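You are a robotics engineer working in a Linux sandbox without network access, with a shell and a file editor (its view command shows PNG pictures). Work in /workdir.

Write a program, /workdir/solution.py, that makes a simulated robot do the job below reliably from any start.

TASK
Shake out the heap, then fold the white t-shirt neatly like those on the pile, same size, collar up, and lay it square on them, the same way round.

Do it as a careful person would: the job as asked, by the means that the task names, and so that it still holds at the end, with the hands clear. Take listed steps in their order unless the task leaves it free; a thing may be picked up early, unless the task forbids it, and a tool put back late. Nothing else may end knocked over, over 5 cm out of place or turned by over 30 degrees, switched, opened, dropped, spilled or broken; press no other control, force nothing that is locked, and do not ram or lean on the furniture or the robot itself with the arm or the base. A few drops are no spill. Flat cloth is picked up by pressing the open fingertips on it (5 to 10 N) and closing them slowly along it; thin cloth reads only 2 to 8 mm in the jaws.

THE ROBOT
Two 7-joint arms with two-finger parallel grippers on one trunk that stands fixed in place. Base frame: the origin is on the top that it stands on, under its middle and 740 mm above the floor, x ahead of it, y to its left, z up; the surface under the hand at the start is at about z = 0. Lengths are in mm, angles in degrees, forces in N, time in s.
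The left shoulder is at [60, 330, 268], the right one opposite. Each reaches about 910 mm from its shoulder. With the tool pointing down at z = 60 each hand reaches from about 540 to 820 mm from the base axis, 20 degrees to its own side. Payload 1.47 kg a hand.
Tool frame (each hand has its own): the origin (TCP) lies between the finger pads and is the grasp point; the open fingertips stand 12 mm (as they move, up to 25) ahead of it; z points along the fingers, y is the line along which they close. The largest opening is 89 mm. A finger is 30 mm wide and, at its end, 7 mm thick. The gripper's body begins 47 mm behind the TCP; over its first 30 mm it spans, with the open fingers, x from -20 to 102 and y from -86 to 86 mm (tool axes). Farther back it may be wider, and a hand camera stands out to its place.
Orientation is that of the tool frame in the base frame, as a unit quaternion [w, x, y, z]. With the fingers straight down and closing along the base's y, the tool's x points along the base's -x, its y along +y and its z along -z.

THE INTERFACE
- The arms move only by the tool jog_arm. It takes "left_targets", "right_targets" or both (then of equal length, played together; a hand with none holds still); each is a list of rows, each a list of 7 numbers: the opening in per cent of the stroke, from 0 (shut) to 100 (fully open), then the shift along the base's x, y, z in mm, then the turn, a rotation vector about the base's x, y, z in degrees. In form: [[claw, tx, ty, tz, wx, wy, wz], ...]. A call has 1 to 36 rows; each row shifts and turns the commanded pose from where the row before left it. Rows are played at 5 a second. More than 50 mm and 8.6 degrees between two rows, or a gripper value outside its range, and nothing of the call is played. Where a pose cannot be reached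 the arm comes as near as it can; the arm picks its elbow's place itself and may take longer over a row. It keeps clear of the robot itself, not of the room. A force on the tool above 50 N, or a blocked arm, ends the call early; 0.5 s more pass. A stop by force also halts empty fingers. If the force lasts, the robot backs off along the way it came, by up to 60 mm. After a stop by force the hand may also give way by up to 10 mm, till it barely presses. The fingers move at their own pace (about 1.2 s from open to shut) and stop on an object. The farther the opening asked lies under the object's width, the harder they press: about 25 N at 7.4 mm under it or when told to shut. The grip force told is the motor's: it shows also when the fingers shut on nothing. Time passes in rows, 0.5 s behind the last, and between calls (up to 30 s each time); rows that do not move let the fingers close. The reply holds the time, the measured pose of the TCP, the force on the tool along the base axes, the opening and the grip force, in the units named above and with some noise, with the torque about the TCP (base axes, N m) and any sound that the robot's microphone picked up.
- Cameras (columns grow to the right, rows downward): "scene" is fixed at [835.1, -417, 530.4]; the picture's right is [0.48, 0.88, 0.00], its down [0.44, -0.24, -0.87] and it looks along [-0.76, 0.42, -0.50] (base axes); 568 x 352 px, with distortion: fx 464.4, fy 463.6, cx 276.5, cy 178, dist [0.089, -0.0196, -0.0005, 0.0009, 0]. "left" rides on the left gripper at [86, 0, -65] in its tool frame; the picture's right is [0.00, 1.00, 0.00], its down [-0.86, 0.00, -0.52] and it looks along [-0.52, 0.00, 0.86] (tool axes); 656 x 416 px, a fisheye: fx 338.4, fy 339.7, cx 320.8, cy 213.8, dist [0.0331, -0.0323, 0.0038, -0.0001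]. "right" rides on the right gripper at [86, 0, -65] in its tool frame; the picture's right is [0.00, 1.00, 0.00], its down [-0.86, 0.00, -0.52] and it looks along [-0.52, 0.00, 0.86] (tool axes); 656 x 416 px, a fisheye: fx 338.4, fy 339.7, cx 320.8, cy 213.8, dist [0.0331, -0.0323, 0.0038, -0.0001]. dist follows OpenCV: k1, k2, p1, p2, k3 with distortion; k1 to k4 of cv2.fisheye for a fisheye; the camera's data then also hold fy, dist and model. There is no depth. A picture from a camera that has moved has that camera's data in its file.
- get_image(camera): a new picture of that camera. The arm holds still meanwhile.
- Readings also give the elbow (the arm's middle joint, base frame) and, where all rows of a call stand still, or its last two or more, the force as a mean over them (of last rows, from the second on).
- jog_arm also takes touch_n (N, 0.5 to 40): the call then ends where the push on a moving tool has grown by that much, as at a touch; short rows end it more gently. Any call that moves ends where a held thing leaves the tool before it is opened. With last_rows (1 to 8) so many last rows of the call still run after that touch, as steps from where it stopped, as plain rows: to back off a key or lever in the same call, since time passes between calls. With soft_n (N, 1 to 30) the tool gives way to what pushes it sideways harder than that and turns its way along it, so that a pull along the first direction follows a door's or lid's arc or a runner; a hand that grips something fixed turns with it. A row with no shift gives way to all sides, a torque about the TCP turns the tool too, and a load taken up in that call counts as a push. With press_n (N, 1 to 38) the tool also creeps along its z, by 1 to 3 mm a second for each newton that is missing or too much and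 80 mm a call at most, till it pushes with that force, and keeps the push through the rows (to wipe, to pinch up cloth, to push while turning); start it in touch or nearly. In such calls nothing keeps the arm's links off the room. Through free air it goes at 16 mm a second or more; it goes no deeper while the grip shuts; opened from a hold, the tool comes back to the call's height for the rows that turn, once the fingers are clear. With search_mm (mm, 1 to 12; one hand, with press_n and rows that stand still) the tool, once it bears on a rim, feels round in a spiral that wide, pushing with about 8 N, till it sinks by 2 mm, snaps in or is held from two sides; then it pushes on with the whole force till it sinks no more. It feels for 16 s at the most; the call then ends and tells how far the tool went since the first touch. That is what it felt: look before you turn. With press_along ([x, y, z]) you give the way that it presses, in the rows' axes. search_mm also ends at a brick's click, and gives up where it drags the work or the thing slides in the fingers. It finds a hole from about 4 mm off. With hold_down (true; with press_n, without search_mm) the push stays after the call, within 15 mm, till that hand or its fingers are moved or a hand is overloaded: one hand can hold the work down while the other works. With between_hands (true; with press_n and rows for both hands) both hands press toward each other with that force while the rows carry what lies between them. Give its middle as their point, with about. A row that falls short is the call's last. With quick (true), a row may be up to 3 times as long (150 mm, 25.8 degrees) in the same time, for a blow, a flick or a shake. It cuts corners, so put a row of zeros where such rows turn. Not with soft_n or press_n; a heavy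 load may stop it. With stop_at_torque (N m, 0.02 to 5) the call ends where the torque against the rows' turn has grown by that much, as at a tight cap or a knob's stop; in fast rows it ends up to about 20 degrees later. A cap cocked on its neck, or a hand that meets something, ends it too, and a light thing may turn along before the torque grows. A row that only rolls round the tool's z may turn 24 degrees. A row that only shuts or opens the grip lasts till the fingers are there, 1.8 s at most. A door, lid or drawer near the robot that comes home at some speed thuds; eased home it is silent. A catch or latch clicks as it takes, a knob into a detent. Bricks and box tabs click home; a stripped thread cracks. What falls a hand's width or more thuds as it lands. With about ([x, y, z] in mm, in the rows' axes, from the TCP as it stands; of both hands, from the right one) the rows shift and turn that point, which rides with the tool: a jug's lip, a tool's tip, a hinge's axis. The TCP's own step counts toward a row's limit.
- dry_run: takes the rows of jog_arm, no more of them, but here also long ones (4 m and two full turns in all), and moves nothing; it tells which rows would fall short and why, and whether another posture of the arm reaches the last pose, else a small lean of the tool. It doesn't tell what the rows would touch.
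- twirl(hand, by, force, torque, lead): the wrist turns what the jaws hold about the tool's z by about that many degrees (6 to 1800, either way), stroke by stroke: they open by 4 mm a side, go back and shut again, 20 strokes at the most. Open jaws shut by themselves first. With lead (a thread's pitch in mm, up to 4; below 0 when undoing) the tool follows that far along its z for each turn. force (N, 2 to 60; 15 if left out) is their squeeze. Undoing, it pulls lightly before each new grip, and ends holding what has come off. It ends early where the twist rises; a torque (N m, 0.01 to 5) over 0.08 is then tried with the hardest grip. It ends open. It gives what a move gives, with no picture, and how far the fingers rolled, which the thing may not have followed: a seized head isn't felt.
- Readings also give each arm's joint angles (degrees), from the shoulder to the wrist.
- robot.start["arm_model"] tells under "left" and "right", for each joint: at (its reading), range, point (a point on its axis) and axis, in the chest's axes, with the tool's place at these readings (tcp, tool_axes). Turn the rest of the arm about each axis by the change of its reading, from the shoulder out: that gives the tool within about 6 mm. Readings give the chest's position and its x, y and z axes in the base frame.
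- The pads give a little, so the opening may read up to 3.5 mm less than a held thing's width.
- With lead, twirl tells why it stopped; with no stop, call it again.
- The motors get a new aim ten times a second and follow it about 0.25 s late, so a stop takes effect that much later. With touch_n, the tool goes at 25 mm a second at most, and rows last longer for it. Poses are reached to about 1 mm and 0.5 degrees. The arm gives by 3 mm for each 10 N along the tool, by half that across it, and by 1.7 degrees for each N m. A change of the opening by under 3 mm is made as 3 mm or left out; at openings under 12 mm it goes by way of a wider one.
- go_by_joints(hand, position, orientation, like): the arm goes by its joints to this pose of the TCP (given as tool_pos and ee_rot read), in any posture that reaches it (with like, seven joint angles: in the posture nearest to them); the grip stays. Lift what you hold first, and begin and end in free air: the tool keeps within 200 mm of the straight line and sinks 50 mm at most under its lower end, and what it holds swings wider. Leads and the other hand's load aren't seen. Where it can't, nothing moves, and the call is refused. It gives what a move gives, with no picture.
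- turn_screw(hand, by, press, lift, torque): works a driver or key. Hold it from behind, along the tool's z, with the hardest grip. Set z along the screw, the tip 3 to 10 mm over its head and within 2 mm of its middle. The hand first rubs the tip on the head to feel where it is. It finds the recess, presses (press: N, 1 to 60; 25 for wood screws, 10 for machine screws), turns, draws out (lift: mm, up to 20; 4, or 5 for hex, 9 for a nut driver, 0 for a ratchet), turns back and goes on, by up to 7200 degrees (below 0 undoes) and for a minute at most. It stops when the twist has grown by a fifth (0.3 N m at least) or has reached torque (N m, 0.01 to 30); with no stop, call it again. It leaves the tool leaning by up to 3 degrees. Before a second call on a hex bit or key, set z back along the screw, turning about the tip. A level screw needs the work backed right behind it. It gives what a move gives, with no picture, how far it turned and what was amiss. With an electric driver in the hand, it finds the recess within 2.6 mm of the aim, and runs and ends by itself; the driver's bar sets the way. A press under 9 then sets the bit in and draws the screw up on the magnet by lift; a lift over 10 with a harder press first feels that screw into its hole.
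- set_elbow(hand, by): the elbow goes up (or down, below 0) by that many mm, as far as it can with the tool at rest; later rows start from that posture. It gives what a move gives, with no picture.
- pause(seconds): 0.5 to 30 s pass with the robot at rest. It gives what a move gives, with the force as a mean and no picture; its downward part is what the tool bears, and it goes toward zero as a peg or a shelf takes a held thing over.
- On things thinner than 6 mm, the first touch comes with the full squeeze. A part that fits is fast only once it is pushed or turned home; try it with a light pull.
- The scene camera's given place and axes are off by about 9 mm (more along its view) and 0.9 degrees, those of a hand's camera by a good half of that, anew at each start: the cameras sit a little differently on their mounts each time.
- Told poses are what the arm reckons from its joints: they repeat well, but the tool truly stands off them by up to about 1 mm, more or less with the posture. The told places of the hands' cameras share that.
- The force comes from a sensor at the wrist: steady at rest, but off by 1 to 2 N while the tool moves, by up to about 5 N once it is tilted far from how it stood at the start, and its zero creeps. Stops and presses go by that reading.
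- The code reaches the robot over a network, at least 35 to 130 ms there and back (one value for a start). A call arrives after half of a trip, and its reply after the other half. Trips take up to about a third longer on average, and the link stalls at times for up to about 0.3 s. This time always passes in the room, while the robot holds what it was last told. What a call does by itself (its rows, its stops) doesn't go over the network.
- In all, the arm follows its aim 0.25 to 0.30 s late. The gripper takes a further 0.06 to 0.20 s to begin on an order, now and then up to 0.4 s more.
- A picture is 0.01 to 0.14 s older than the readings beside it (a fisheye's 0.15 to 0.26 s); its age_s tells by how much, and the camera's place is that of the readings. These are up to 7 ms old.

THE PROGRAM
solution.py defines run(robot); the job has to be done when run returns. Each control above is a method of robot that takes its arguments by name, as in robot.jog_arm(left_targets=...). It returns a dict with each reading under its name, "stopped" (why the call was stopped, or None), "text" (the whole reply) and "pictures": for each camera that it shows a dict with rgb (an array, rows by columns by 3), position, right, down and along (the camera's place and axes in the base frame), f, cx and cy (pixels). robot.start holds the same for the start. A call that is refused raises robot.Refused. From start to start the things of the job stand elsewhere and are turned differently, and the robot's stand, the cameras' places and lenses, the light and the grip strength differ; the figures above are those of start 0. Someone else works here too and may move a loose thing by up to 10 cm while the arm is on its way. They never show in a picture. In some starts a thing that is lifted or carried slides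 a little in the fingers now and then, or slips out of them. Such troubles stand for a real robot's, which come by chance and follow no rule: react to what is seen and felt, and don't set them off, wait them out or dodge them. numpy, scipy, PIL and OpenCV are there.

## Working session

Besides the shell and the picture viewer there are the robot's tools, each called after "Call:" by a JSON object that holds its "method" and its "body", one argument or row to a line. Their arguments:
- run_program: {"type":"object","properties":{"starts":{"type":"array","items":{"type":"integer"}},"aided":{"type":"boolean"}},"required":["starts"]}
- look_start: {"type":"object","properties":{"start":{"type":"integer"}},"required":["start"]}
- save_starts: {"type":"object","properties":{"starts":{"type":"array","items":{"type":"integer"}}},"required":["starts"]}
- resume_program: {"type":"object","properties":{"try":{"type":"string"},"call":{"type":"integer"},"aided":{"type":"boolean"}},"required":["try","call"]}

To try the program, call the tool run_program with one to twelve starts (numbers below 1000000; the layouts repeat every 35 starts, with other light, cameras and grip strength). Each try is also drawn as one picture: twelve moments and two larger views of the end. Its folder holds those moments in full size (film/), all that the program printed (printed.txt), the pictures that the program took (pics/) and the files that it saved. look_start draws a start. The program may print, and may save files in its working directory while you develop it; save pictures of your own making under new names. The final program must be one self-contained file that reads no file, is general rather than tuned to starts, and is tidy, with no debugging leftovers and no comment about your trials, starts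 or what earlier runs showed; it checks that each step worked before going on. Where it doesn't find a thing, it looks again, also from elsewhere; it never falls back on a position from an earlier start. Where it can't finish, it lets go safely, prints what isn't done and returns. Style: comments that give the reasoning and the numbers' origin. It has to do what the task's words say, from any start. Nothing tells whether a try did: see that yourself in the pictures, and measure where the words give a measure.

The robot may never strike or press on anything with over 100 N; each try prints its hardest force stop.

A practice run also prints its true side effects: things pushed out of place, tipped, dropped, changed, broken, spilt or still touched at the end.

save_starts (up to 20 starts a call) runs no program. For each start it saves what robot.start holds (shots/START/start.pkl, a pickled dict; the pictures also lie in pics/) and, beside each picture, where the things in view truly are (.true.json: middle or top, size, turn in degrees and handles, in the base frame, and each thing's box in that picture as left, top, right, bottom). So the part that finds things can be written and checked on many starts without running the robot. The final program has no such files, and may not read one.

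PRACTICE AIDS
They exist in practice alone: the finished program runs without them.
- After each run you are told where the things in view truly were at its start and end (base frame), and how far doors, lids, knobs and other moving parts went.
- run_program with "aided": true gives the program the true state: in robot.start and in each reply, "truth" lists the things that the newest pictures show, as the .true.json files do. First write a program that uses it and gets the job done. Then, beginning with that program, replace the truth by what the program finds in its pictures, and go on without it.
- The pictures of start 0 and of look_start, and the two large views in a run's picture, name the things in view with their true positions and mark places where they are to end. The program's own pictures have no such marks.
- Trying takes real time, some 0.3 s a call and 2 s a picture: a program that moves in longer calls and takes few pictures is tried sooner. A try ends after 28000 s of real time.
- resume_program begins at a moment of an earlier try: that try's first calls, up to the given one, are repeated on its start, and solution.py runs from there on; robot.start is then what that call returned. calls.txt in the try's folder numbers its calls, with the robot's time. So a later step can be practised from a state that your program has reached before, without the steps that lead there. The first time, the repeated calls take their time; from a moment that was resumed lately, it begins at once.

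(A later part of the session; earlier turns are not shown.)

```bash
cd /workdir; cat dev/fin.py; for s in 2 9; do echo == $s; cat runs/056_start$s/log.txt | cut -c1-260; done
```

```text
# result on the pile: top view with the true pile outline and measures.  fin.py 032 033 017:2
import sys; sys.path.insert(0,'/workdir/dev')
from off import *
def local(shot,F,z,half=190,k=1.0):
    g=np.arange(-half,half,1/k); P=F.at(-g[None],-g[:,None]); at=shot.pixels(np.concatenate([P,np.full(P.shape[:2]+(1,),z)],-1)).astype(np.float32)
    im=cv2.remap(shot.picture['rgb'],at,None,cv2.INTER_CUBIC)[:,:,::-1].astype(float); return np.clip(im*225/np.percentile(im,98),0,255).astype(np.uint8).copy(),lambda p:np.round((half-np.stack(F.of(p),-1))*k).astype(np.int32)
def marks(im,to,l):
    W=l['truth'].get('white')
    for c,col in zip(W['own_corners']+[W['neck']],[(0,0,255)]*2+[(255,0,0)]*2+[(0,200,0)]): cv2.circle(im,to(np.array(c[:2])).tolist(),2,col,-1)
def result(run,name,l=None):
    l=l or [l for l in looks(run) if l['cam']!='scene' and 'grey' in l['truth']][-1]; G=l['truth']['grey']; F=S.Frame(G['centre'][:2],G['yaw']+90); W=l['truth']['white']
    im,to=local(l['shot'],F,56,160); g=cv2.GaussianBlur(im.astype(np.float32).mean(2),(0,0),1); m=S.ndi.binary_fill_holes(g>0.8*np.median(g[100:220,100:220])); lab,n=S.ndi.label(S.ndi.binary_opening(m,iterations=2)); m=lab==lab[160,160]
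    txt=''
    if m.sum()>20000:
        r,c=np.nonzero(m); e=[]
        for M in (m,m[:,::-1],m.T,m.T[:,::-1]):
            rows=M[M.any(1)]; x=160-rows.argmax(1); k=len(x); e.append((np.median(x[k//6:-k//6]),x.max()))
        (_,_),(a,b),t=cv2.minAreaRect(np.column_stack([c,r]).astype(np.float32)); e=np.array(e)
        txt=f'size {e[0,0]+e[1,0]:.0f}x{e[2,0]+e[3,0]:.0f} edges(L,R,collar,fold) {(e[:,0]-[107.5,107.5,122,122]).round().astype(int).tolist()} max {(e[:,1]-[107.5,107.5,122,122]).round().astype(int).tolist()} turn {S.wrap(t,90):.0f} fill {m.sum()/a/b:.2f}'
    cv2.polylines(im,[to(F.at(np.array([-1,1,1,-1])*107.5,np.array([-1,-1,1,1])*122))],True,(0,0,255),1); marks(im,to,l); cv2.putText(im,name,(2,14),0,.5,(0,255,255),1)
    print(name,txt,'neck',np.round(F.of(np.array(W['neck'][:2]))).astype(int).tolist(),'top',W['top_z']); return im
if __name__=='__main__':
    ims=[]
    for a in sys.argv[1:]:
        k,*s=a.split(':')
        for run in ([f'runs/{k}_start{x}' for x in s[0].split(',')] if s else sorted(glob.glob(f'runs/{k}_*'))):
            try: ims.append(result(run,run[5:].replace('_start',':')))
            except Exception as e: print(run,repr(e))
    sheet(ims,min(len(ims),5 if len(ims)<11 else 6),'out/a.png')
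== 2
1 [5] t=4 go_by_joints<take_view_posture L[341,190,630,180,28,0] w88.9 F[0,0,0] e2 R[358,-294,327,360,0,0] w88.9 F[0,0,0] e213 
2 [9] t=8 go_by_joints<take_view_posture L[341,190,630,180,28,0] w88.9 F[0,0,0] e2 R[340,-189,630,180,28,0] w88.9 F[0,0,0] e3 
3 t=8 pic left own [399,-139,2] [369,-94,2] [384,38,1] [463,-97,11] neck [393,-32,40] top 113.0
4 t=8 pic right own [399,-139,2] [369,-94,2] [384,38,1] [463,-97,11] neck [393,-32,40] top 113.0
5 [19] t=12 go_by_joints<travel L[380,331,520,180,5,0] w88.9 F[0,0,0] e0 R[340,-189,630,180,28,0] w88.9 F[0,0,0] e3 
6 [22] t=15 go_by_joints<travel L[380,330,520,180,5,0] w88.9 F[0,0,0] e1 R[512,-236,400,282,23,-8] w88.9 F[0,0,0] e3 
7 t=15 pic right own [399,-139,2] [369,-94,2] [384,38,1] [463,-97,11] neck [393,-32,40] top 113.0
8 [27] t=16 go_by_joints<travel L[380,330,520,180,5,0] w88.9 F[0,0,0] e1 R[472,-349,150,267,0,0] w88.9 F[0,0,0] e1 
9 t=16 pic right own [399,-139,2] [369,-94,2] [384,38,1] [463,-97,11] neck [393,-32,40] top 113.0
10 [34] t=20 go_by_joints<travel L[380,330,520,180,5,0] w88.9 F[0,0,0] e1 R[431,-462,150,115,0,0] w88.9 F[0,0,0] e3 
11 t=20 pic right own [399,-139,2] [369,-94,2] [384,38,1] [463,-97,11] neck [393,-32,40] top 113.0
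12 [39] t=22 go_by_joints<travel L[380,330,520,180,5,0] w88.9 F[0,0,0] e1 R[507,-489,380,70,0,0] w88.9 F[0,0,0] e0 
13 t=22 pic right own [399,-139,2] [369,-94,2] [384,38,1] [463,-97,11] neck [393,-32,40] top 113.0
calib 4 4 [1.6, 1.5, -8.9, 0.4, -0.0, -0.3, -2.2] 0.99
14 [45] t=25 go_by_joints<travel L[380,330,520,180,5,0] w88.9 F[0,0,0] e1 R[329,0,500,180,-8,0] w88.9 F[0,0,0] e1 
15 t=25 pic right own [399,-139,2] [369,-94,2] [384,38,1] [463,-97,11] neck [393,-32,40] top 113.0
16 [49] t=27 go_by_joints<travel L[380,330,520,180,5,0] w88.9 F[0,0,0] e1 R[300,0,630,180,29,5] w88.9 F[0,0,0] e1 
17 t=27 pic right own [399,-139,2] [369,-94,2] [384,38,1] [463,-97,11] neck [393,-32,40] top 113.0
surveyed [393,-465] 186.24 202.0 224.0 err [5,1] -0.76 walls [(-180, 172), (180, 184)]
18 t=27 pic right own [399,-139,2] [369,-94,2] [384,38,1] [463,-97,11] neck [393,-32,40] top 113.0
state 0.42 []
lay to [400,332] 90.0
  pinch 23.06 ('r', [340, 25, 42, 239, 0, 0])
19 [61] t=31 go_by_joints<travel L[380,330,520,180,5,0] w88.9 F[0,0,0] e1 R[340,25,130,239,0,0] w88.9 F[0,0,0] e1 
20 [63] t=33 pinch<lay L[380,330,520,180,5,0] w88.9 F[0,0,0] e1 R[340,25,130,239,0,0] w44.5 F[0,0,0] e1 
21 [68] t=34 pinch<lay L[380,330,520,180,5,0] w88.9 F[0,0,0] e1 R[340,25,42,239,0,0] w44.5 F[0,0,0] e2 
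22 [94] t=36 pinch<lay L[380,330,520,180,5,0] w88.9 F[0,0,0] e1 R[342,25,29,239,0,0] w44.7 F[0,-2,7] e3 
23 [137] t=39 pinch<lay L[380,330,520,180,5,0] w88.9 F[0,0,0] e1 R[342,26,31,239,0,0] w4.7 F[2,0,7] e2 
24 [192] t=43 carry<lay L[380,330,520,180,5,0] w88.9 F[0,0,0] e1 R[397,-270,606,180,11,2] w4.4 F[0,0,0] e18 
25 [227] t=45 shake<lay L[380,330,520,180,5,0] w88.9 F[0,0,-1] e1 R[397,-269,606,180,11,2] w4.4 F[0,0,-1] e16 
26 [288] t=50 carry<lay L[380,331,520,180,5,0] w88.9 F[0,0,0] e1 R[400,333,35,180,6,11] w4.4 F[0,0,3] e10 
27 [309] t=52 let_go<lay L[380,331,520,180,5,0] w88.9 F[0,0,0] e1 R[399,334,36,180,6,11] w30.4 F[0,0,3] e10 
28 [319] t=53 let_go<lay L[380,330,520,180,5,0] w88.9 F[0,0,-1] e1 R[400,352,126,180,8,16] w30.4 F[0,0,1] e11 
29 [322] t=55 go_by_joints<travel L[380,330,520,180,5,0] w88.9 F[0,0,0] e1 R[400,175,201,180,0,0] w30.4 F[0,0,1] e1 
30 [324] t=56 go_by_joints<travel L[380,330,520,180,5,0] w88.9 F[0,0,-1] e0 R[300,0,630,180,28,5] w30.4 F[1,0,0] e1 
31 [326] t=58 hold_eye<view L[380,330,520,180,5,0] w88.9 F[0,0,0] e1 R[300,0,630,180,29,5] w88.9 F[0,0,0] e1 
32 t=58 pic right own [410,-43,2] [374,17,48] [444,318,5] [341,-17,1] neck [361,88,25] top 69.0
state 0.66 ['draw']
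  tips 432.05
lay to [368,-196] 270.0
  pinch 23.1 ('l', [361, -64, 42, 177, 0, 0])
33 [334] t=61 go_by_joints<travel L[360,-64,130,177,0,0] w88.9 F[-1,0,0] e2 R[300,0,630,180,29,5] w88.9 F[0,0,0] e1 
34 [338] t=63 go_by_joints<travel L[361,-64,130,177,0,0] w88.9 F[0,0,0] e2 R[380,-331,520,180,5,0] w88.9 F[0,0,0] e0 
35 [340] t=65 pinch<lay L[361,-64,130,177,0,0] w44.5 F[0,0,0] e2 R[380,-330,520,180,5,0] w88.9 F[0,0,0] e1 
36 [345] t=66 pinch<lay L[361,-65,42,177,0,0] w44.7 F[0,0,0] e3 R[380,-330,520,180,5,0] w88.9 F[0,0,0] e1 
37 [366] t=68 pinch<lay L[361,-65,33,177,0,0] w45.2 F[-1,0,6] e3 R[380,-330,520,180,5,0] w88.9 F[0,0,0] e1 
38 [394] t=70 pinch<lay L[362,-65,33,177,0,0] w3.1 F[0,1,6] e4 R[380,-330,520,180,5,0] w88.9 F[0,0,0] e1 
39 [451] t=74 carry<lay L[366,405,607,180,5,1] w2.9 F[0,0,-1] e34 R[380,-330,520,180,5,0] w88.9 F[0,0,0] e1 
40 [472] t=76 shake<lay L[365,405,607,180,5,1] w2.9 F[0,0,-1] e35 R[380,-330,520,180,5,0] w88.9 F[0,0,0] e1 
41 [516] t=81 carry<lay L[369,-197,33,180,0,0] w2.9 F[0,1,5] e9 R[380,-330,520,180,5,0] w88.9 F[0,0,0] e0 
42 [538] t=83 let_go<lay L[369,-198,35,180,0,0] w30.7 F[0,-1,1] e9 R[380,-330,520,180,5,0] w88.9 F[0,0,0] e0 
43 [551] t=85 let_go<lay L[368,-216,126,180,0,0] w30.7 F[0,0,0] e9 R[380,-330,520,180,5,0] w88.9 F[0,0,0] e0 
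44 [557] t=87 go_by_joints<travel L[380,330,520,180,5,0] w30.7 F[-1,0,0] e1 R[380,-330,520,180,5,0] w88.9 F[0,0,0] e1 
45 [559] t=90 go_by_joints<travel L[380,330,520,180,5,0] w30.7 F[-1,0,0] e1 R[300,1,630,180,29,5] w88.9 F[0,0,0] e1 
46 t=90 pic right own [385,18,2] [377,158,2] [349,249,7] [341,-166,1] neck [251,-5,2] top 45.0
state 0.54 ['draw', 'draw']
  tips 478.71
lay to [368,-196] 270.0
  pinch 23.69 ('l', [359, 242, 42, 184, 0, 0])
47 [567] t=93 go_by_joints<travel L[359,242,130,184,0,0] w30.7 F[0,0,0] e3 R[300,0,630,180,29,5] w88.9 F[0,0,0] e1 
48 [571] t=95 go_by_joints<travel L[359,242,130,184,0,0] w30.7 F[0,0,0] e3 R[380,-331,520,180,5,0] w88.9 F[0,0,0] e0 
49 [572] t=96 pinch<lay L[359,242,130,184,0,0] w44.7 F[0,0,0] e3 R[380,-330,520,180,5,0] w88.9 F[0,0,0] e0 
50 [573] t=97 pinch<lay L[358,242,42,184,-1,0] w44.7 F[0,0,0] e1 R[380,-330,520,180,5,0] w88.9 F[0,0,0] e0 
51 [585] t=99 pinch<lay L[360,241,25,184,0,0] w45.5 F[-2,-2,9] e1 R[380,-330,520,180,5,0] w88.9 F[0,0,0] e0 
52 [600] t=101 pinch<lay L[361,241,27,183,0,0] w3.1 F[0,-2,6] e0 R[380,-330,520,180,5,0] w88.9 F[0,0,0] e0 
53 [626] t=104 carry<lay L[365,406,605,180,6,1] w3.1 F[0,0,-1] e16 R[380,-330,520,180,5,0] w88.9 F[0,0,0] e0 
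54 [642] t=107 shake<lay L[365,406,605,180,6,2] w3.1 F[0,0,-1] e16 R[380,-330,520,180,5,0] w88.9 F[0,0,0] e0 
55 [675] t=111 carry<lay L[368,-197,32,180,0,0] w3.1 F[0,0,0] e49 R[380,-330,520,180,5,0] w88.9 F[0,0,0] e0 
56 [684] t=113 let_go<lay L[368,-196,32,180,0,0] w31.2 F[0,0,0] e50 R[380,-330,520,180,5,0] w88.9 F[0,0,0] e0 
57 [692] t=114 let_go<lay L[369,-216,127,180,0,0] w31.2 F[0,0,0] e42 R[380,-330,520,180,5,0] w88.9 F[0,0,0] e0 
58 [694] t=116 go_by_joints<travel L[380,330,521,180,5,0] w31.2 F[-1,0,0] e1 R[380,-330,520,180,5,0] w88.9 F[0,0,0] e0 
59 [696] t=119 go_by_joints<travel L[380,330,520,180,5,0] w31.2 F[0,0,0] e1 R[300,0,630,180,29,5] w88.9 F[0,0,0] e0 
60 t=119 pic right own [442,297,3] [328,161,37] [364,-207,18] [356,261,15] neck [313,27,2] top 48.0
state 0.62 ['draw', 'draw', 'draw']
  tips 523.68
lay to [176,188] 170.0
  pinch 21.83 ('l', [440, 284, 42, 187, 0, 0]) ('r', [375, -208, 42, 185, 0, 0])
61 [702] t=123 go_by_joints<travel L[440,284,130,187,0,0] w31.2 F[0,0,0] e4 R[300,-1,630,180,29,5] w88.9 F[0,0,0] e1 
62 [704] t=126 go_by_joints<travel L[440,284,130,187,0,0] w31.2 F[0,0,0] e4 R[375,-208,130,185,0,0] w88.9 F[0,0,0] e1 
63 [705] t=127 pinch<lay L[440,284,130,187,0,0] w43.9 F[0,0,0] e4 R[375,-208,130,185,0,0] w44.7 F[0,0,0] e1 
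64 [707] t=128 pinch<lay L[440,284,42,187,0,0] w43.9 F[-1,0,0] e2 R[374,-208,42,184,0,0] w44.7 F[0,0,0] e1 
65 [720] t=130 pinch<lay L[441,283,27,187,0,0] w44.7 F[-2,-1,6] e4 R[375,-207,27,185,0,0] w45.5 F[-2,0,8] e1 
66 [738] t=132 pinch<lay L[442,283,29,187,0,0] w2.9 F[0,-2,7] e3 R[377,-206,28,185,1,0] w3.1 F[0,1,8] e0 
67 [760] t=135 carry<lay L[631,361,426,185,5,1] w2.9 F[0,0,0] e1 R[544,-130,426,182,-1,0] w3.1 F[0,0,0] e3 
68 [766] t=136 carry<stretch L[633,377,426,185,6,0] w2.9 F[0,-1,0] e1 R[541,-146,426,182,-1,0] w3.1 F[0,1,0] e2 
69 [774] t=137 carry<stretch L[634,381,426,185,6,0] w2.9 F[0,-1,-1] e1 R[540,-150,426,182,0,0] w3.1 F[0,1,0] e2 
  span 540.0
70 [799] t=139 shake<lay L[634,381,425,185,5,0] w2.9 F[0,-1,0] e1 R[540,-151,425,182,-1,0] w3.1 F[0,1,-1] e2 
71 [835] t=142 carry<lay L[222,454,32,185,-9,-7] w2.9 F[0,-2,0] e30 R[130,-78,34,182,0,0] w3.1 F[1,0,1] e47 
72 [845] t=144 let_go<lay L[222,454,32,185,-9,-7] w30.7 F[0,0,0] e30 R[130,-77,33,182,0,0] w31.2 F[0,0,0] e46 
73 [853] t=145 let_go<lay L[203,458,128,185,-9,-7] w30.7 F[0,0,0] e60 R[110,-74,127,182,0,0] w31.2 F[0,-1,0] e96 
74 [861] t=148 go_by_joints<travel L[380,329,521,180,5,0] w30.7 F[0,0,0] e1 R[110,-74,128,182,0,0] w31.2 F[0,0,0] e96 
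75 [864] t=150 go_by_joints<travel L[380,330,520,180,5,0] w30.7 F[-1,0,0] e1 R[236,-24,462,181,19,3] w31.2 F[0,0,0] e9 
76 [866] t=151 go_by_joints<travel L[380,330,520,180,5,0] w30.7 F[0,0,0] e1 R[300,0,630,180,28,5] w31.2 F[0,0,0] e1 
77 [868] t=153 hold_eye<view L[380,330,520,180,5,0] w30.7 F[0,0,0] e1 R[300,0,630,180,29,5] w88.9 F[0,0,0] e1 
78 t=153 pic right own [224,466,4] [307,219,2] [118,-82,34] [482,254,7] neck [335,12,2] top 36.0
state 0.63 ['draw', 'draw', 'draw', 'spread']
  tips 503.75
lay to [176,188] 170.0
  pinch 18.77 ('l', [464, 253, 42, 103, 0, 0]) ('r', [119, -77, 42, 139, 0, 0])
79 [874] t=158 go_by_joints<travel L[464,253,130,103,0,0] w30.7 F[0,0,0] e0 R[300,0,630,180,29,5] w88.9 F[0,0,0] e1 
80 [876] t=161 go_by_joints<travel L[464,253,130,103,0,0] w30.7 F[0,0,0] e0 R[119,-77,130,139,0,0] w88.9 F[0,0,0] e1 
81 [878] t=162 pinch<lay L[464,253,130,103,0,0] w43.9 F[0,0,0] e0 R[119,-77,130,140,0,0] w43.9 F[0,0,0] e1 
82 [882] t=163 pinch<lay L[464,253,43,103,0,0] w43.9 F[0,0,0] e1 R[119,-78,42,139,0,0] w43.9 F[0,0,0] e1 
83 [900] t=165 pinch<lay L[465,253,26,103,0,0] w44.5 F[-2,1,8] e1 R[120,-76,29,139,0,1] w44.7 F[1,-1,6] e1 
84 [915] t=167 pinch<lay L[465,252,27,103,0,0] w3.1 F[-2,-1,7] e1 R[119,-76,30,140,0,0] w2.9 F[0,0,6] e1 
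85 [957] t=170 carry<lay L[592,333,383,130,3,0] w2.9 F[-1,-1,-1] e4 R[438,-117,384,166,0,0] w2.9 F[1,0,0] e28 
86 [971] t=172 go_by_joints<reset_elbows L[591,332,383,130,3,0] w2.9 F[0,-1,-1] e3 R[438,-117,384,166,0,0] w2.9 F[1,1,0] e1 
87 [980] t=173 carry<lay L[630,352,427,139,6,0] w2.9 F[-1,-1,0] e6 R[548,-122,426,176,0,0] w2.9 F[0,1,0] e4 
88 [985] t=174 carry<stretch L[631,359,426,139,6,0] w2.9 F[-1,-2,0] e7 R[547,-130,426,176,0,0] w2.9 F[1,2,-1] e4 
  span 491.14
89 [1008] t=176 shake<lay L[632,359,426,139,6,0] w3.1 F[-1,-2,0] e6 R[546,-130,426,176,0,0] w2.9 F[1,2,0] e4 
90 [1043] t=180 carry<lay L[262,422,66,139,0,0] w2.9 F[-1,-1,-1] e43 R[178,-62,67,176,0,0] w2.9 F[1,1,0] e34 
91 [1054] t=181 go_by_joints<reset_elbows L[262,421,66,139,0,0] w2.9 F[-1,-1,0] e6 R[178,-61,66,176,0,0] w2.9 F[1,1,0] e34 
92 [1063] t=182 carry<lay L[218,430,31,139,-9,-7] w2.9 F[-1,-1,1] e15 R[134,-53,33,176,0,0] w2.9 F[1,1,1] e26 
93 [1074] t=183 let_go<lay L[218,430,31,139,-9,-7] w30.7 F[0,0,0] e15 R[133,-54,32,176,0,0] w30.7 F[0,-1,1] e26 
94 [1083] t=184 let_go<lay L[198,433,127,139,-9,-7] w30.7 F[0,0,0] e26 R[113,-50,127,176,0,0] w30.7 F[0,0,0] e66 
95 [1090] t=187 go_by_joints<travel L[380,330,521,180,5,0] w30.7 F[0,0,0] e0 R[113,-50,127,176,0,0] w30.7 F[1,0,0] e66 
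96 [1092] t=190 go_by_joints<travel L[380,330,520,180,5,0] w30.7 F[0,0,0] e0 R[300,0,630,180,29,5] w30.7 F[0,0,1] e1 
97 [1094] t=191 hold_eye<view L[380,330,520,180,5,0] w30.7 F[0,0,0] e0 R[300,0,630,180,29,5] w88.9 F[0,0,0] e1 
98 t=191 pic right own [507,310,2] [436,-18,13] [118,-49,29] [220,439,5] neck [253,162,6] top 38.0
99 [1098] t=193 go_by_joints<travel L[380,330,520,180,5,0] w30.7 F[0,0,0] e0 R[260,180,629,180,34,22] w88.9 F[1,0,0] e3 
100 t=193 pic right own [507,310,2] [436,-18,13] [118,-49,29] [220,439,5] neck [253,162,6] top 38.0
state 0.98 ['draw', 'draw', 'draw', 'spread', 'spread']
   flat? 151.69 156.11 346.42
hem [475,143] 169.12 face_up None ink 0 direct True 24
  turns True
lay to [320,-212] 260.0
  pinch -1.1 ('l', [506, 301, 42, 79, 0, 0]) ('r', [439, -6, 42, 79, 0, 0])
101 [1184] t=226 go_by_joints<travel L[507,301,130,79,0,0] w30.7 F[-1,0,0] e0 R[260,180,630,180,34,23] w88.9 F[1,0,0] e3 
102 [1188] t=228 go_by_joints<travel L[507,301,130,79,0,0] w30.7 F[-1,0,0] e1 R[438,-6,130,79,0,0] w88.9 F[0,0,0] e0 
103 [1191] t=230 pinch<lay L[506,301,130,79,0,0] w43.9 F[0,0,0] e1 R[439,-6,130,79,0,0] w44.7 F[0,0,0] e1 
104 [1195] t=231 pinch<lay L[507,300,42,80,0,0] w43.9 F[0,0,0] e3 R[440,-7,43,79,0,0] w44.7 F[1,0,1] e1 
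< truncated lines 165-426 >
...t=240 carry<lay L[589,-36,428,210,17,-12] w2.7 F[-1,-1,0] e11 R[312,-197,428,210,0,0] w2.3 F[0,0,-1] e16 
101 [1277] t=242 go_by_joints<reset_elbows L[589,-36,428,210,17,-12] w2.7 F[-1,0,-1] e11 R[313,-197,428,210,0,0] w2.3 F[0,0,0] e48 
102 [1304] t=245 carry<lay L[395,300,31,210,0,0] w2.7 F[-1,-1,2] e1 R[118,140,31,210,0,0] w2.3 F[0,0,1] e35 
103 [1311] t=246 let_go<lay L[395,300,31,210,0,0] w30.8 F[0,0,0] e1 R[117,140,30,210,0,0] w31.6 F[-1,0,0] e35 
104 [1317] t=247 let_go<lay L[385,318,125,210,0,0] w30.8 F[0,0,0] e5 R[108,157,125,210,1,6] w31.6 F[-1,0,0] e15 
105 [1321] t=250 go_by_joints<travel L[380,330,520,180,5,0] w30.8 F[0,0,0] e1 R[108,158,125,210,1,6] w31.6 F[-1,0,0] e15 
106 [1322] t=251 go_by_joints<travel L[380,330,520,180,5,0] w30.8 F[0,0,0] e1 R[172,105,294,200,10,6] w31.6 F[0,0,0] e6 
107 [1326] t=253 go_by_joints<travel L[380,330,519,180,5,0] w30.8 F[0,0,0] e1 R[301,-1,631,180,29,5] w31.6 F[0,1,0] e1 
108 [1328] t=255 hold_eye<view L[380,330,520,180,5,0] w30.8 F[0,0,0] e1 R[300,0,630,180,29,5] w88.9 F[-1,0,0] e1 
109 t=255 pic right own [107,157,17] [384,324,13] [628,20,3] [293,-189,3] neck [485,-165,2] top 36.0
state 0.99 ['draw', 'draw', 'draw', 'spread', 'hem']
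   flat? 4.05 6.82 491.31
  ease -9.01 best 11.84
110 t=255 pic right own [107,157,17] [384,324,13] [628,20,3] [293,-189,3] neck [485,-165,2] top 36.0
flap 1 [222,380,166,24] 98.5
  pinch 14.47 ('r', [624, 33, 42, 300, 0, 0]) ('l', [395, 312, 42, 120, 0, 0])
111 [1339] t=259 go_by_joints<travel L[395,311,130,121,0,0] w30.8 F[0,0,0] e2 R[300,0,630,180,29,5] w88.9 F[0,0,0] e1 
112 [1344] t=263 go_by_joints<travel L[395,312,130,121,0,0] w30.8 F[0,0,0] e2 R[624,34,130,300,0,0] w88.9 F[-1,-1,-1] e5 
113 [1346] t=264 pinch<handle L[395,312,130,121,0,0] w44.1 F[0,0,0] e2 R[624,34,130,300,0,0] w44.5 F[-1,0,0] e5 
114 [1351] t=266 pinch<handle L[394,312,42,120,0,0] w44.1 F[0,0,0] e1 R[624,33,43,300,0,0] w44.5 F[-1,0,0] e7 
115 [1362] t=268 pinch<handle L[395,312,26,120,0,0] w44.5 F[-2,1,8] e0 R[624,34,27,300,0,0] w44.9 F[-2,-1,7] e7 
116 [1379] t=269 pinch<handle L[396,312,27,120,0,0] w2.3 F[-1,-1,7] e0 R[625,35,29,301,1,1] w2.7 F[-1,-1,6] e7 
117 [1405] t=272 carry<handle L[304,259,33,120,12,12] w2.3 F[0,0,1] e54 R[421,-85,36,300,7,3] w2.7 F[0,0,0] e6 
118 [1418] t=273 let_go<handle L[304,259,33,120,11,12] w31.2 F[0,0,0] e54 R[421,-86,34,300,7,3] w30.8 F[-1,0,0] e5 
119 [1427] t=274 let_go<handle L[290,252,86,121,3,15] w31.6 F[0,0,0] e60 R[407,-94,87,300,7,3] w30.8 F[-1,0,0] e1 
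120 [1428] t=276 go_by_joints<reset_elbows L[290,252,87,121,3,15] w31.6 F[0,0,0] e8 R[407,-94,87,300,7,3] w30.8 F[-1,0,0] e1 
121 [1429] t=276 let_go<handle L[287,250,129,121,0,16] w31.6 F[0,0,0] e7 R[403,-96,129,300,7,3] w30.8 F[-1,0,-1] e4 
122 [1433] t=279 go_by_joints<travel L[380,330,521,180,5,0] w31.6 F[0,0,0] e0 R[404,-96,130,301,7,3] w30.8 F[-1,0,0] e4 
123 [1438] t=282 go_by_joints<travel L[380,330,520,180,5,0] w31.6 F[0,0,0] e0 R[300,0,630,180,28,5] w30.8 F[0,0,0] e1 
124 [1440] t=284 hold_eye<view L[380,330,520,180,5,0] w31.6 F[0,0,0] e0 R[300,0,630,180,28,5] w88.9 F[0,0,0] e1 
125 t=284 pic right own [115,171,17] [281,267,12] [422,-95,16] [292,-187,5] neck [485,-162,2] top 36.0
one flap: stray 3.0 neck -1.65 other side [168,172]
flap -1 [197,347,163,24] 99.32
  pinch 17.72 ('r', [246, -141, 42, 299, 0, 0]) ('l', [118, 158, 42, 119, -7, 12])
126 [1446] t=287 go_by_joints<travel L[119,158,130,119,-7,12] w31.6 F[0,0,0] e4 R[300,0,630,180,28,5] w88.9 F[0,0,0] e1 
127 [1453] t=290 go_by_joints<travel L[119,158,130,119,-7,12] w31.6 F[0,0,0] e5 R[246,-141,130,299,0,0] w88.9 F[-1,0,0] e1 
128 [1455] t=292 pinch<handle L[119,158,130,119,-7,12] w44.5 F[0,0,0] e5 R[246,-141,130,299,0,0] w44.1 F[-1,0,0] e1 
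129 [1458] t=293 pinch<handle L[119,159,42,119,-7,13] w44.5 F[0,0,0] e4 R[245,-142,42,299,0,0] w44.1 F[-1,0,0] e1 
130 [1472] t=295 pinch<handle L[119,158,29,119,-6,12] w44.9 F[-1,0,6] e5 R[248,-140,26,299,1,1] w44.9 F[0,-1,6] e1 
131 [1487] t=296 pinch<handle L[119,157,30,119,-7,12] w3.1 F[1,2,9] e4 R[248,-139,28,299,0,0] w3.1 F[0,0,8] e1 
132 [1509] t=299 carry<handle L[201,206,33,119,-25,3] w3.1 F[0,0,1] e23 R[402,-55,35,299,-18,-10] w3.1 F[-2,0,1] e7 
133 [1521] t=300 let_go<handle L[201,206,34,119,-25,3] w31.6 F[0,0,3] e23 R[402,-55,35,299,-18,-10] w31.2 F[-2,0,2] e7 
134 [1530] t=302 let_go<handle L[219,216,128,119,-24,3] w31.2 F[0,0,0] e54 R[419,-46,130,299,-18,-10] w31.2 F[-1,-1,0] e4 
135 [1533] t=304 go_by_joints<travel L[380,330,521,180,5,0] w31.2 F[0,0,0] e1 R[419,-46,130,299,-18,-10] w31.2 F[-1,0,-1] e4 
136 [1537] t=308 go_by_joints<travel L[380,330,520,180,5,0] w31.2 F[0,0,0] e1 R[299,1,630,180,28,5] w31.2 F[0,1,0] e3 
137 [1538] t=309 hold_eye<view L[380,330,520,180,5,0] w31.2 F[0,0,0] e1 R[300,1,630,180,28,5] w88.9 F[0,1,0] e3 
138 t=309 pic right own [206,220,13] [270,263,11] [422,-87,13] [428,-107,21] neck [483,-159,2] top 40.0
strip [199,204,206,207,207,205,200,202,204] neck -1.28 len 485.24
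  pinch -9.76 ('l', [316, 286, 42, 211, 3, -5]) ('r', [173, 203, 42, 231, 14, 7])
139 [1542] t=312 go_by_joints<travel L[315,287,130,211,-9,-3] w31.2 F[0,0,0] e1 R[300,1,630,180,28,5] w88.9 F[0,1,0] e3 
140 [1545] t=314 go_by_joints<travel L[316,287,130,211,-9,-3] w31.2 F[0,0,0] e2 R[216,136,297,214,21,18] w88.9 F[0,1,0] e5 
141 [1546] t=316 go_by_joints<travel L[316,287,130,211,-9,-3] w31.2 F[0,0,0] e2 R[173,203,129,231,17,25] w88.9 F[0,0,0] e5 
142 [1547] t=317 pinch<handle L[316,287,130,211,-9,-3] w49.9 F[0,0,0] e2 R[173,203,129,231,17,25] w49.9 F[0,1,0] e5 
143 [1551] t=318 pinch<handle L[316,286,42,211,3,-5] w49.9 F[0,0,0] e4 R[173,203,42,231,14,7] w49.9 F[0,0,0] e19 
144 [1563] t=320 pinch<handle L[316,286,25,211,3,-5] w51.1 F[-5,0,12] e3 R[172,205,29,231,13,7] w50.3 F[-2,-1,6] e18 
145 [1618] t=326 pinch<handle L[318,285,28,211,3,-5] w6.6 F[0,-1,7] e4 R[174,205,32,231,14,7] w3.9 F[1,0,6] e17 
146 [1649] t=330 carry<handle L[512,-41,150,211,-5,7] w5.5 F[0,0,0] e36 R[366,-131,148,231,6,19] w3.5 F[0,1,0] e83 
147 [1663] t=331 go_by_joints<reset_elbows L[511,-40,150,211,-5,7] w5.5 F[-1,0,0] e36 R[367,-131,148,231,6,19] w3.5 F[0,0,0] e11 
148 [1682] t=333 carry<handle L[561,-123,44,211,1,5] w5.5 F[-1,0,0] e29 R[415,-215,42,231,3,24] w3.5 F[0,1,0] e5 
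149 [1691] t=334 let_go<handle L[561,-123,45,211,2,4] w30.4 F[0,0,0] e30 R[415,-214,42,231,3,24] w30.8 F[0,0,0] e5 
150 [1699] t=336 let_go<handle L[572,-139,139,211,6,0] w30.4 F[0,0,0] e27 R[425,-231,137,231,3,24] w30.8 F[0,0,0] e32 
151 [1701] t=340 go_by_joints<travel L[380,329,520,180,5,0] w30.4 F[0,0,0] e0 R[425,-231,137,231,3,24] w30.8 F[0,0,0] e32 
152 [1703] t=343 go_by_joints<travel L[380,330,520,180,5,0] w30.4 F[0,0,0] e0 R[300,0,630,180,28,5] w30.8 F[0,0,0] e2 
153 [1704] t=345 hold_eye<view L[380,330,520,180,5,0] w30.4 F[0,0,0] e0 R[300,0,630,180,28,5] w88.9 F[0,1,0] e1 
154 t=345 pic right own [465,-216,2] [545,-178,2] [417,-92,12] [429,-109,6] neck [482,-158,2] top 38.0
  folded [433,-88] -56.59 215.0 240.0 ends [134,131] out 14.53 fill 0.93 ink 0  widths [208,213,214,215,216,216,215,213,203]
  pinch 1.6 ('l', [449, 51, 48, 213, -6, -16]) ('r', [299, -48, 48, 213, 6, -8])
155 [1710] t=349 go_by_joints<travel L[380,329,520,180,5,0] w30.4 F[0,0,0] e0 R[299,-48,136,213,6,-8] w88.9 F[0,0,0] e1 
156 [1712] t=351 go_by_joints<travel L[449,50,136,213,-6,-16] w30.4 F[0,0,0] e3 R[299,-48,136,213,6,-8] w88.9 F[-1,0,-1] e1 
157 [1713] t=352 pinch<handle L[449,50,136,213,-6,-16] w44.5 F[0,0,0] e3 R[299,-48,136,213,6,-8] w44.5 F[-1,0,-1] e1 
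158 [1715] t=354 pinch<handle L[449,51,49,213,-6,-16] w44.5 F[-1,0,0] e4 R[300,-48,49,214,5,-8] w44.5 F[-1,-1,-1] e1 
159 [1729] t=356 pinch<handle L[450,51,32,213,-6,-16] w44.9 F[0,0,4] e5 R[300,-47,29,214,5,-8] w44.9 F[-1,0,4] e1 
160 [1756] t=357 pinch<handle L[451,50,33,213,-6,-16] w8.2 F[0,0,7] e5 R[301,-47,32,214,6,-8] w7.0 F[-1,-1,7] e1 
161 [1812] t=362 carry<handle L[589,-162,40,213,-3,-11] w8.2 F[-1,0,5] e13 R[439,-262,39,214,-9,12] w6.6 F[-1,0,2] e36 
162 [1828] t=364 let_go<handle L[588,-162,40,213,-3,-11] w30.8 F[0,0,1] e13 R[439,-262,38,214,-9,12] w30.8 F[-1,0,0] e36 
163 [1838] t=365 let_go<handle L[602,-184,132,213,6,-19] w30.8 F[0,0,0] e16 R[454,-286,134,214,-9,12] w30.8 F[-1,0,0] e1 
164 [1840] t=368 go_by_joints<travel L[380,330,520,180,5,0] w30.8 F[0,0,0] e0 R[454,-286,133,214,-9,12] w30.8 F[-1,0,0] e2 
165 [1842] t=371 go_by_joints<travel L[380,330,520,180,5,0] w30.8 F[0,0,0] e1 R[300,0,630,180,29,5] w30.8 F[0,0,0] e2 
166 [1844] t=372 hold_eye<view L[380,330,520,180,5,0] w30.8 F[0,0,0] e1 R[300,0,630,180,29,5] w88.9 F[0,0,0] e2 
167 t=372 pic right own [376,-63,15] [449,-6,7] [443,-125,15] [437,-118,9] neck [417,-46,12] top 40.0
  folded [471,-138] 119.81 217.0 237.0 ends [100,126] out 7.82 fill 0.92 ink 352 [3,-42] widths [202,208,213,218,218,218,217,213,180]
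168 [1847] t=376 go_by_joints<travel L[380,330,520,180,5,0] w30.8 F[0,0,0] e1 R[419,-479,480,180,25,0] w88.9 F[0,0,0] e8 
169 t=376 pic right own [376,-63,15] [449,-6,7] [443,-125,15] [437,-118,9] neck [417,-46,12] top 40.0
stack 3.72 3.72
  pinch 3.72 ('l', [496, 1, 48, 210, 6, -10]) ('r', [352, -111, 48, 220, 8, -9])
170 [1853] t=379 go_by_joints<travel L[380,330,520,180,5,0] w30.8 F[0,0,0] e0 R[352,-111,135,220,7,-10] w88.9 F[-1,-1,-1] e5 
171 [1855] t=381 go_by_joints<travel L[496,0,135,210,6,-10] w30.8 F[0,0,0] e1 R[352,-111,136,220,8,-9] w88.9 F[0,0,0] e5 
172 [1856] t=382 pinch<handle L[496,0,136,210,6,-10] w58.9 F[0,0,0] e1 R[352,-111,136,220,8,-9] w58.9 F[0,-1,0] e5 
173 [1860] t=384 pinch<handle L[497,2,48,210,6,-10] w58.9 F[0,0,0] e3 R[352,-111,49,220,8,-9] w58.9 F[-1,0,0] e0 
174 [1874] t=386 pinch<handle L[497,2,28,210,6,-10] w59.3 F[0,1,4] e5 R[352,-111,29,220,8,-9] w59.7 F[-2,0,5] e2 
175 [1902] t=388 pinch<handle L[498,0,30,210,6,-11] w4.3 F[0,-1,7] e6 R[354,-111,33,219,8,-9] w8.6 F[0,-2,8] e1 
176 [1934] t=391 pinch<handle L[497,-1,31,210,6,-11] w31.6 F[-1,0,0] e5 R[356,-111,36,219,8,-9] w30.8 F[-1,0,-1] e1 
177 [1941] t=392 rise<pinch L[496,2,124,210,6,-10] w31.6 F[-1,0,0] e2 R[351,-111,124,220,8,-9] w30.8 F[0,0,-1] e7 
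178 [1943] t=394 go_by_joints<travel L[380,330,520,180,5,0] w31.6 F[0,0,0] e1 R[351,-111,124,220,8,-9] w30.8 F[-1,0,-1] e6 
179 [1945] t=396 go_by_joints<travel L[381,330,520,180,5,0] w31.6 F[-1,0,0] e1 R[300,0,630,180,28,5] w30.8 F[1,0,0] e1 
180 [1945] t=398 hold_eye<view L[381,330,520,180,5,0] w31.6 F[-1,0,0] e1 R[300,0,630,180,28,5] w88.5 F[1,0,0] e1 
181 t=398 pic right own [377,-57,14] [451,0,6] [438,-119,16] [434,-112,9] neck [412,-42,9] top 37.0
  folded [465,-131] 119.0 217.0 234.0 ends [93,115] out 3.55 fill 0.91 ink 352 [3,-36] widths [203,208,214,217,219,217,219,209,161]
182 [1949] t=401 go_by_joints<travel L[381,330,520,180,5,0] w31.6 F[0,0,0] e1 R[419,-482,480,180,25,0] w88.5 F[0,0,0] e8 
183 t=401 pic right own [377,-57,14] [451,0,6] [438,-119,16] [434,-112,9] neck [412,-42,9] top 37.0
stack 3.89 3.89
  pinch 3.89 ('l', [500, -8, 48, 209, -6, -17]) ('r', [353, -115, 48, 209, 6, -10])
184 [1953] t=404 go_by_joints<travel L[500,-9,136,209,-6,-17] w31.6 F[0,0,0] e1 R[419,-482,480,180,25,0] w88.5 F[0,0,0] e8 
185 [1954] t=407 go_by_joints<travel L[501,-8,136,209,-6,-17] w31.6 F[0,0,0] e1 R[352,-114,136,209,6,-11] w88.5 F[0,-1,-1] e2 
186 [1955] t=408 pinch<handle L[501,-8,136,209,-6,-17] w69.4 F[0,0,0] e1 R[353,-114,136,209,6,-11] w69.4 F[0,-1,-1] e2 
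187 [1958] t=409 pinch<handle L[500,-8,47,209,-6,-17] w69.4 F[0,0,0] e3 R[352,-115,48,209,6,-10] w69.4 F[0,0,0] e1 
188 [1973] t=411 pinch<handle L[500,-8,30,209,-6,-17] w70.6 F[-4,1,8] e4 R[353,-115,27,209,6,-10] w69.4 F[0,-1,2] e1 
189 [1990] t=413 pinch<handle L[500,-8,30,210,-6,-17] w70.6 F[-3,1,7] e4 R[352,-114,25,209,6,-10] w71.0 F[-3,0,7] e1 
190 [2020] t=416 pinch<handle L[501,-9,31,209,-6,-18] w5.5 F[-1,1,7] e4 R[355,-114,33,209,6,-10] w9.0 F[0,-2,10] e1 
191 [2059] t=420 carry<handle L[540,-243,275,241,8,-25] w5.1 F[-1,0,-1] e2 R[471,-412,273,241,10,-6] w8.2 F[-1,0,0] e90 
192 [2074] t=422 go_by_joints<reset_elbows L[539,-243,275,241,8,-25] w5.1 F[-1,0,0] e2 R[471,-412,273,241,10,-6] w8.2 F[0,0,-1] e0 
193 [2110] t=425 carry<handle L[361,-341,78,259,9,-16] w5.1 F[0,-1,0] e25 R[348,-527,79,259,7,0] w8.2 F[2,0,4] e23 
194 [2130] t=427 let_go<handle L[361,-341,78,259,9,-16] w31.2 F[-1,0,0] e25 R[348,-527,80,258,8,0] w30.8 F[-1,0,0] e24 
195 [2142] t=429 let_go<handle L[318,-332,128,259,9,-16] w31.2 F[-1,0,0] e28 R[304,-518,128,259,7,1] w30.8 F[0,0,-1] e51 
196 [2144] t=430 go_by_joints<reset_elbows L[318,-332,128,259,9,-16] w31.2 F[-1,0,0] e28 R[303,-518,128,259,7,1] w30.8 F[0,-1,0] e9 
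197 [2144] t=431 let_go<handle L[316,-331,170,259,9,-16] w31.2 F[-2,0,-1] e26 R[302,-517,172,259,7,0] w31.2 F[0,0,-1] e11 
198 [2148] t=435 go_by_joints<travel L[359,108,404,206,6,-6] w31.2 F[-1,0,0] e1 R[302,-517,172,259,7,1] w31.2 F[0,0,-1] e10 
199 [2151] t=437 go_by_joints<travel L[380,330,520,180,5,0] w31.2 F[-1,0,0] e1 R[302,-517,171,259,7,1] w31.2 F[0,0,0] e10 
200 [2154] t=439 go_by_joints<travel L[380,330,520,180,5,0] w31.2 F[-1,0,0] e1 R[420,-481,480,180,25,0] w31.2 F[0,0,0] e6 
201 [2155] t=441 hold_eye<view L[380,330,520,180,5,0] w31.2 F[-1,0,0] e1 R[420,-481,480,180,25,0] w88.9 F[0,0,0] e6 
202 t=441 pic right own [311,-465,46] [334,-381,30] [432,-471,51] [416,-469,60] neck [318,-428,51] top 85.0
  under 0
  folded [427,-456] 164.94 216.0 205.0 ends [107,112] out 11.64 fill 0.89 ink 374 [3,-16] widths [179,210,218,217,216,215,208,212,190]
  off [-13,27,27,-36] turn -5.2 [-22,26]
pull 13.66
  pinch 13.66 ('r', [486, -559, 86, 208, 0, 0])
203 [2159] t=443 go_by_joints<travel L[380,330,520,180,5,0] w31.2 F[-1,0,0] e1 R[486,-559,174,208,0,0] w88.9 F[0,-1,0] e2 
204 [2160] t=444 pinch<handle L[380,330,520,180,5,0] w31.2 F[-1,0,0] e1 R[486,-559,174,208,0,0] w61.6 F[-1,0,-1] e2 
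205 [2164] t=445 pinch<handle L[380,330,520,180,5,0] w31.2 F[-1,0,0] e1 R[486,-560,86,208,0,0] w61.6 F[-1,-1,0] e3 
206 [2183] t=447 pinch<handle L[380,330,520,180,5,0] w31.2 F[-1,0,0] e1 R[486,-559,71,208,0,0] w62.4 F[-2,0,5] e3 
207 [2221] t=450 pinch<handle L[380,330,520,180,5,0] w31.2 F[-1,0,0] e1 R[486,-557,75,208,0,0] w7.4 F[-3,3,8] e3 
208 [2235] t=451 carry<handle L[380,330,520,180,5,0] w31.2 F[-1,0,0] e1 R[521,-571,83,217,0,0] w7.0 F[-2,0,0] e2 
209 [2248] t=452 let_go<handle L[380,330,520,180,5,0] w31.2 F[-1,0,0] e1 R[521,-571,83,217,0,0] w31.2 F[0,0,0] e2 
210 [2257] t=454 let_go<handle L[380,330,520,180,5,0] w31.2 F[-1,0,0] e1 R[569,-585,172,217,0,0] w31.2 F[-1,-1,-1] e1 
211 [2260] t=456 go_by_joints<travel L[380,330,520,180,5,0] w31.2 F[-1,0,0] e1 R[419,-482,480,180,25,0] w31.2 F[0,0,0] e7 
212 [2262] t=458 hold_eye<view L[380,330,520,180,5,0] w31.2 F[-1,0,0] e1 R[420,-481,480,180,25,0] w88.5 F[0,0,0] e7 
213 t=458 pic right own [334,-492,58] [339,-399,46] [456,-491,48] [442,-494,62] neck [343,-465,57] top 85.0
  under 0
  folded [452,-480] 170.64 222.0 216.0 ends [98,100] out 14.41 fill 0.81 ink 292 [14,-38] widths [195,210,219,222,225,224,220,212,185]
  off [5,9,6,1] turn 0.51 [-2,-2]
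```

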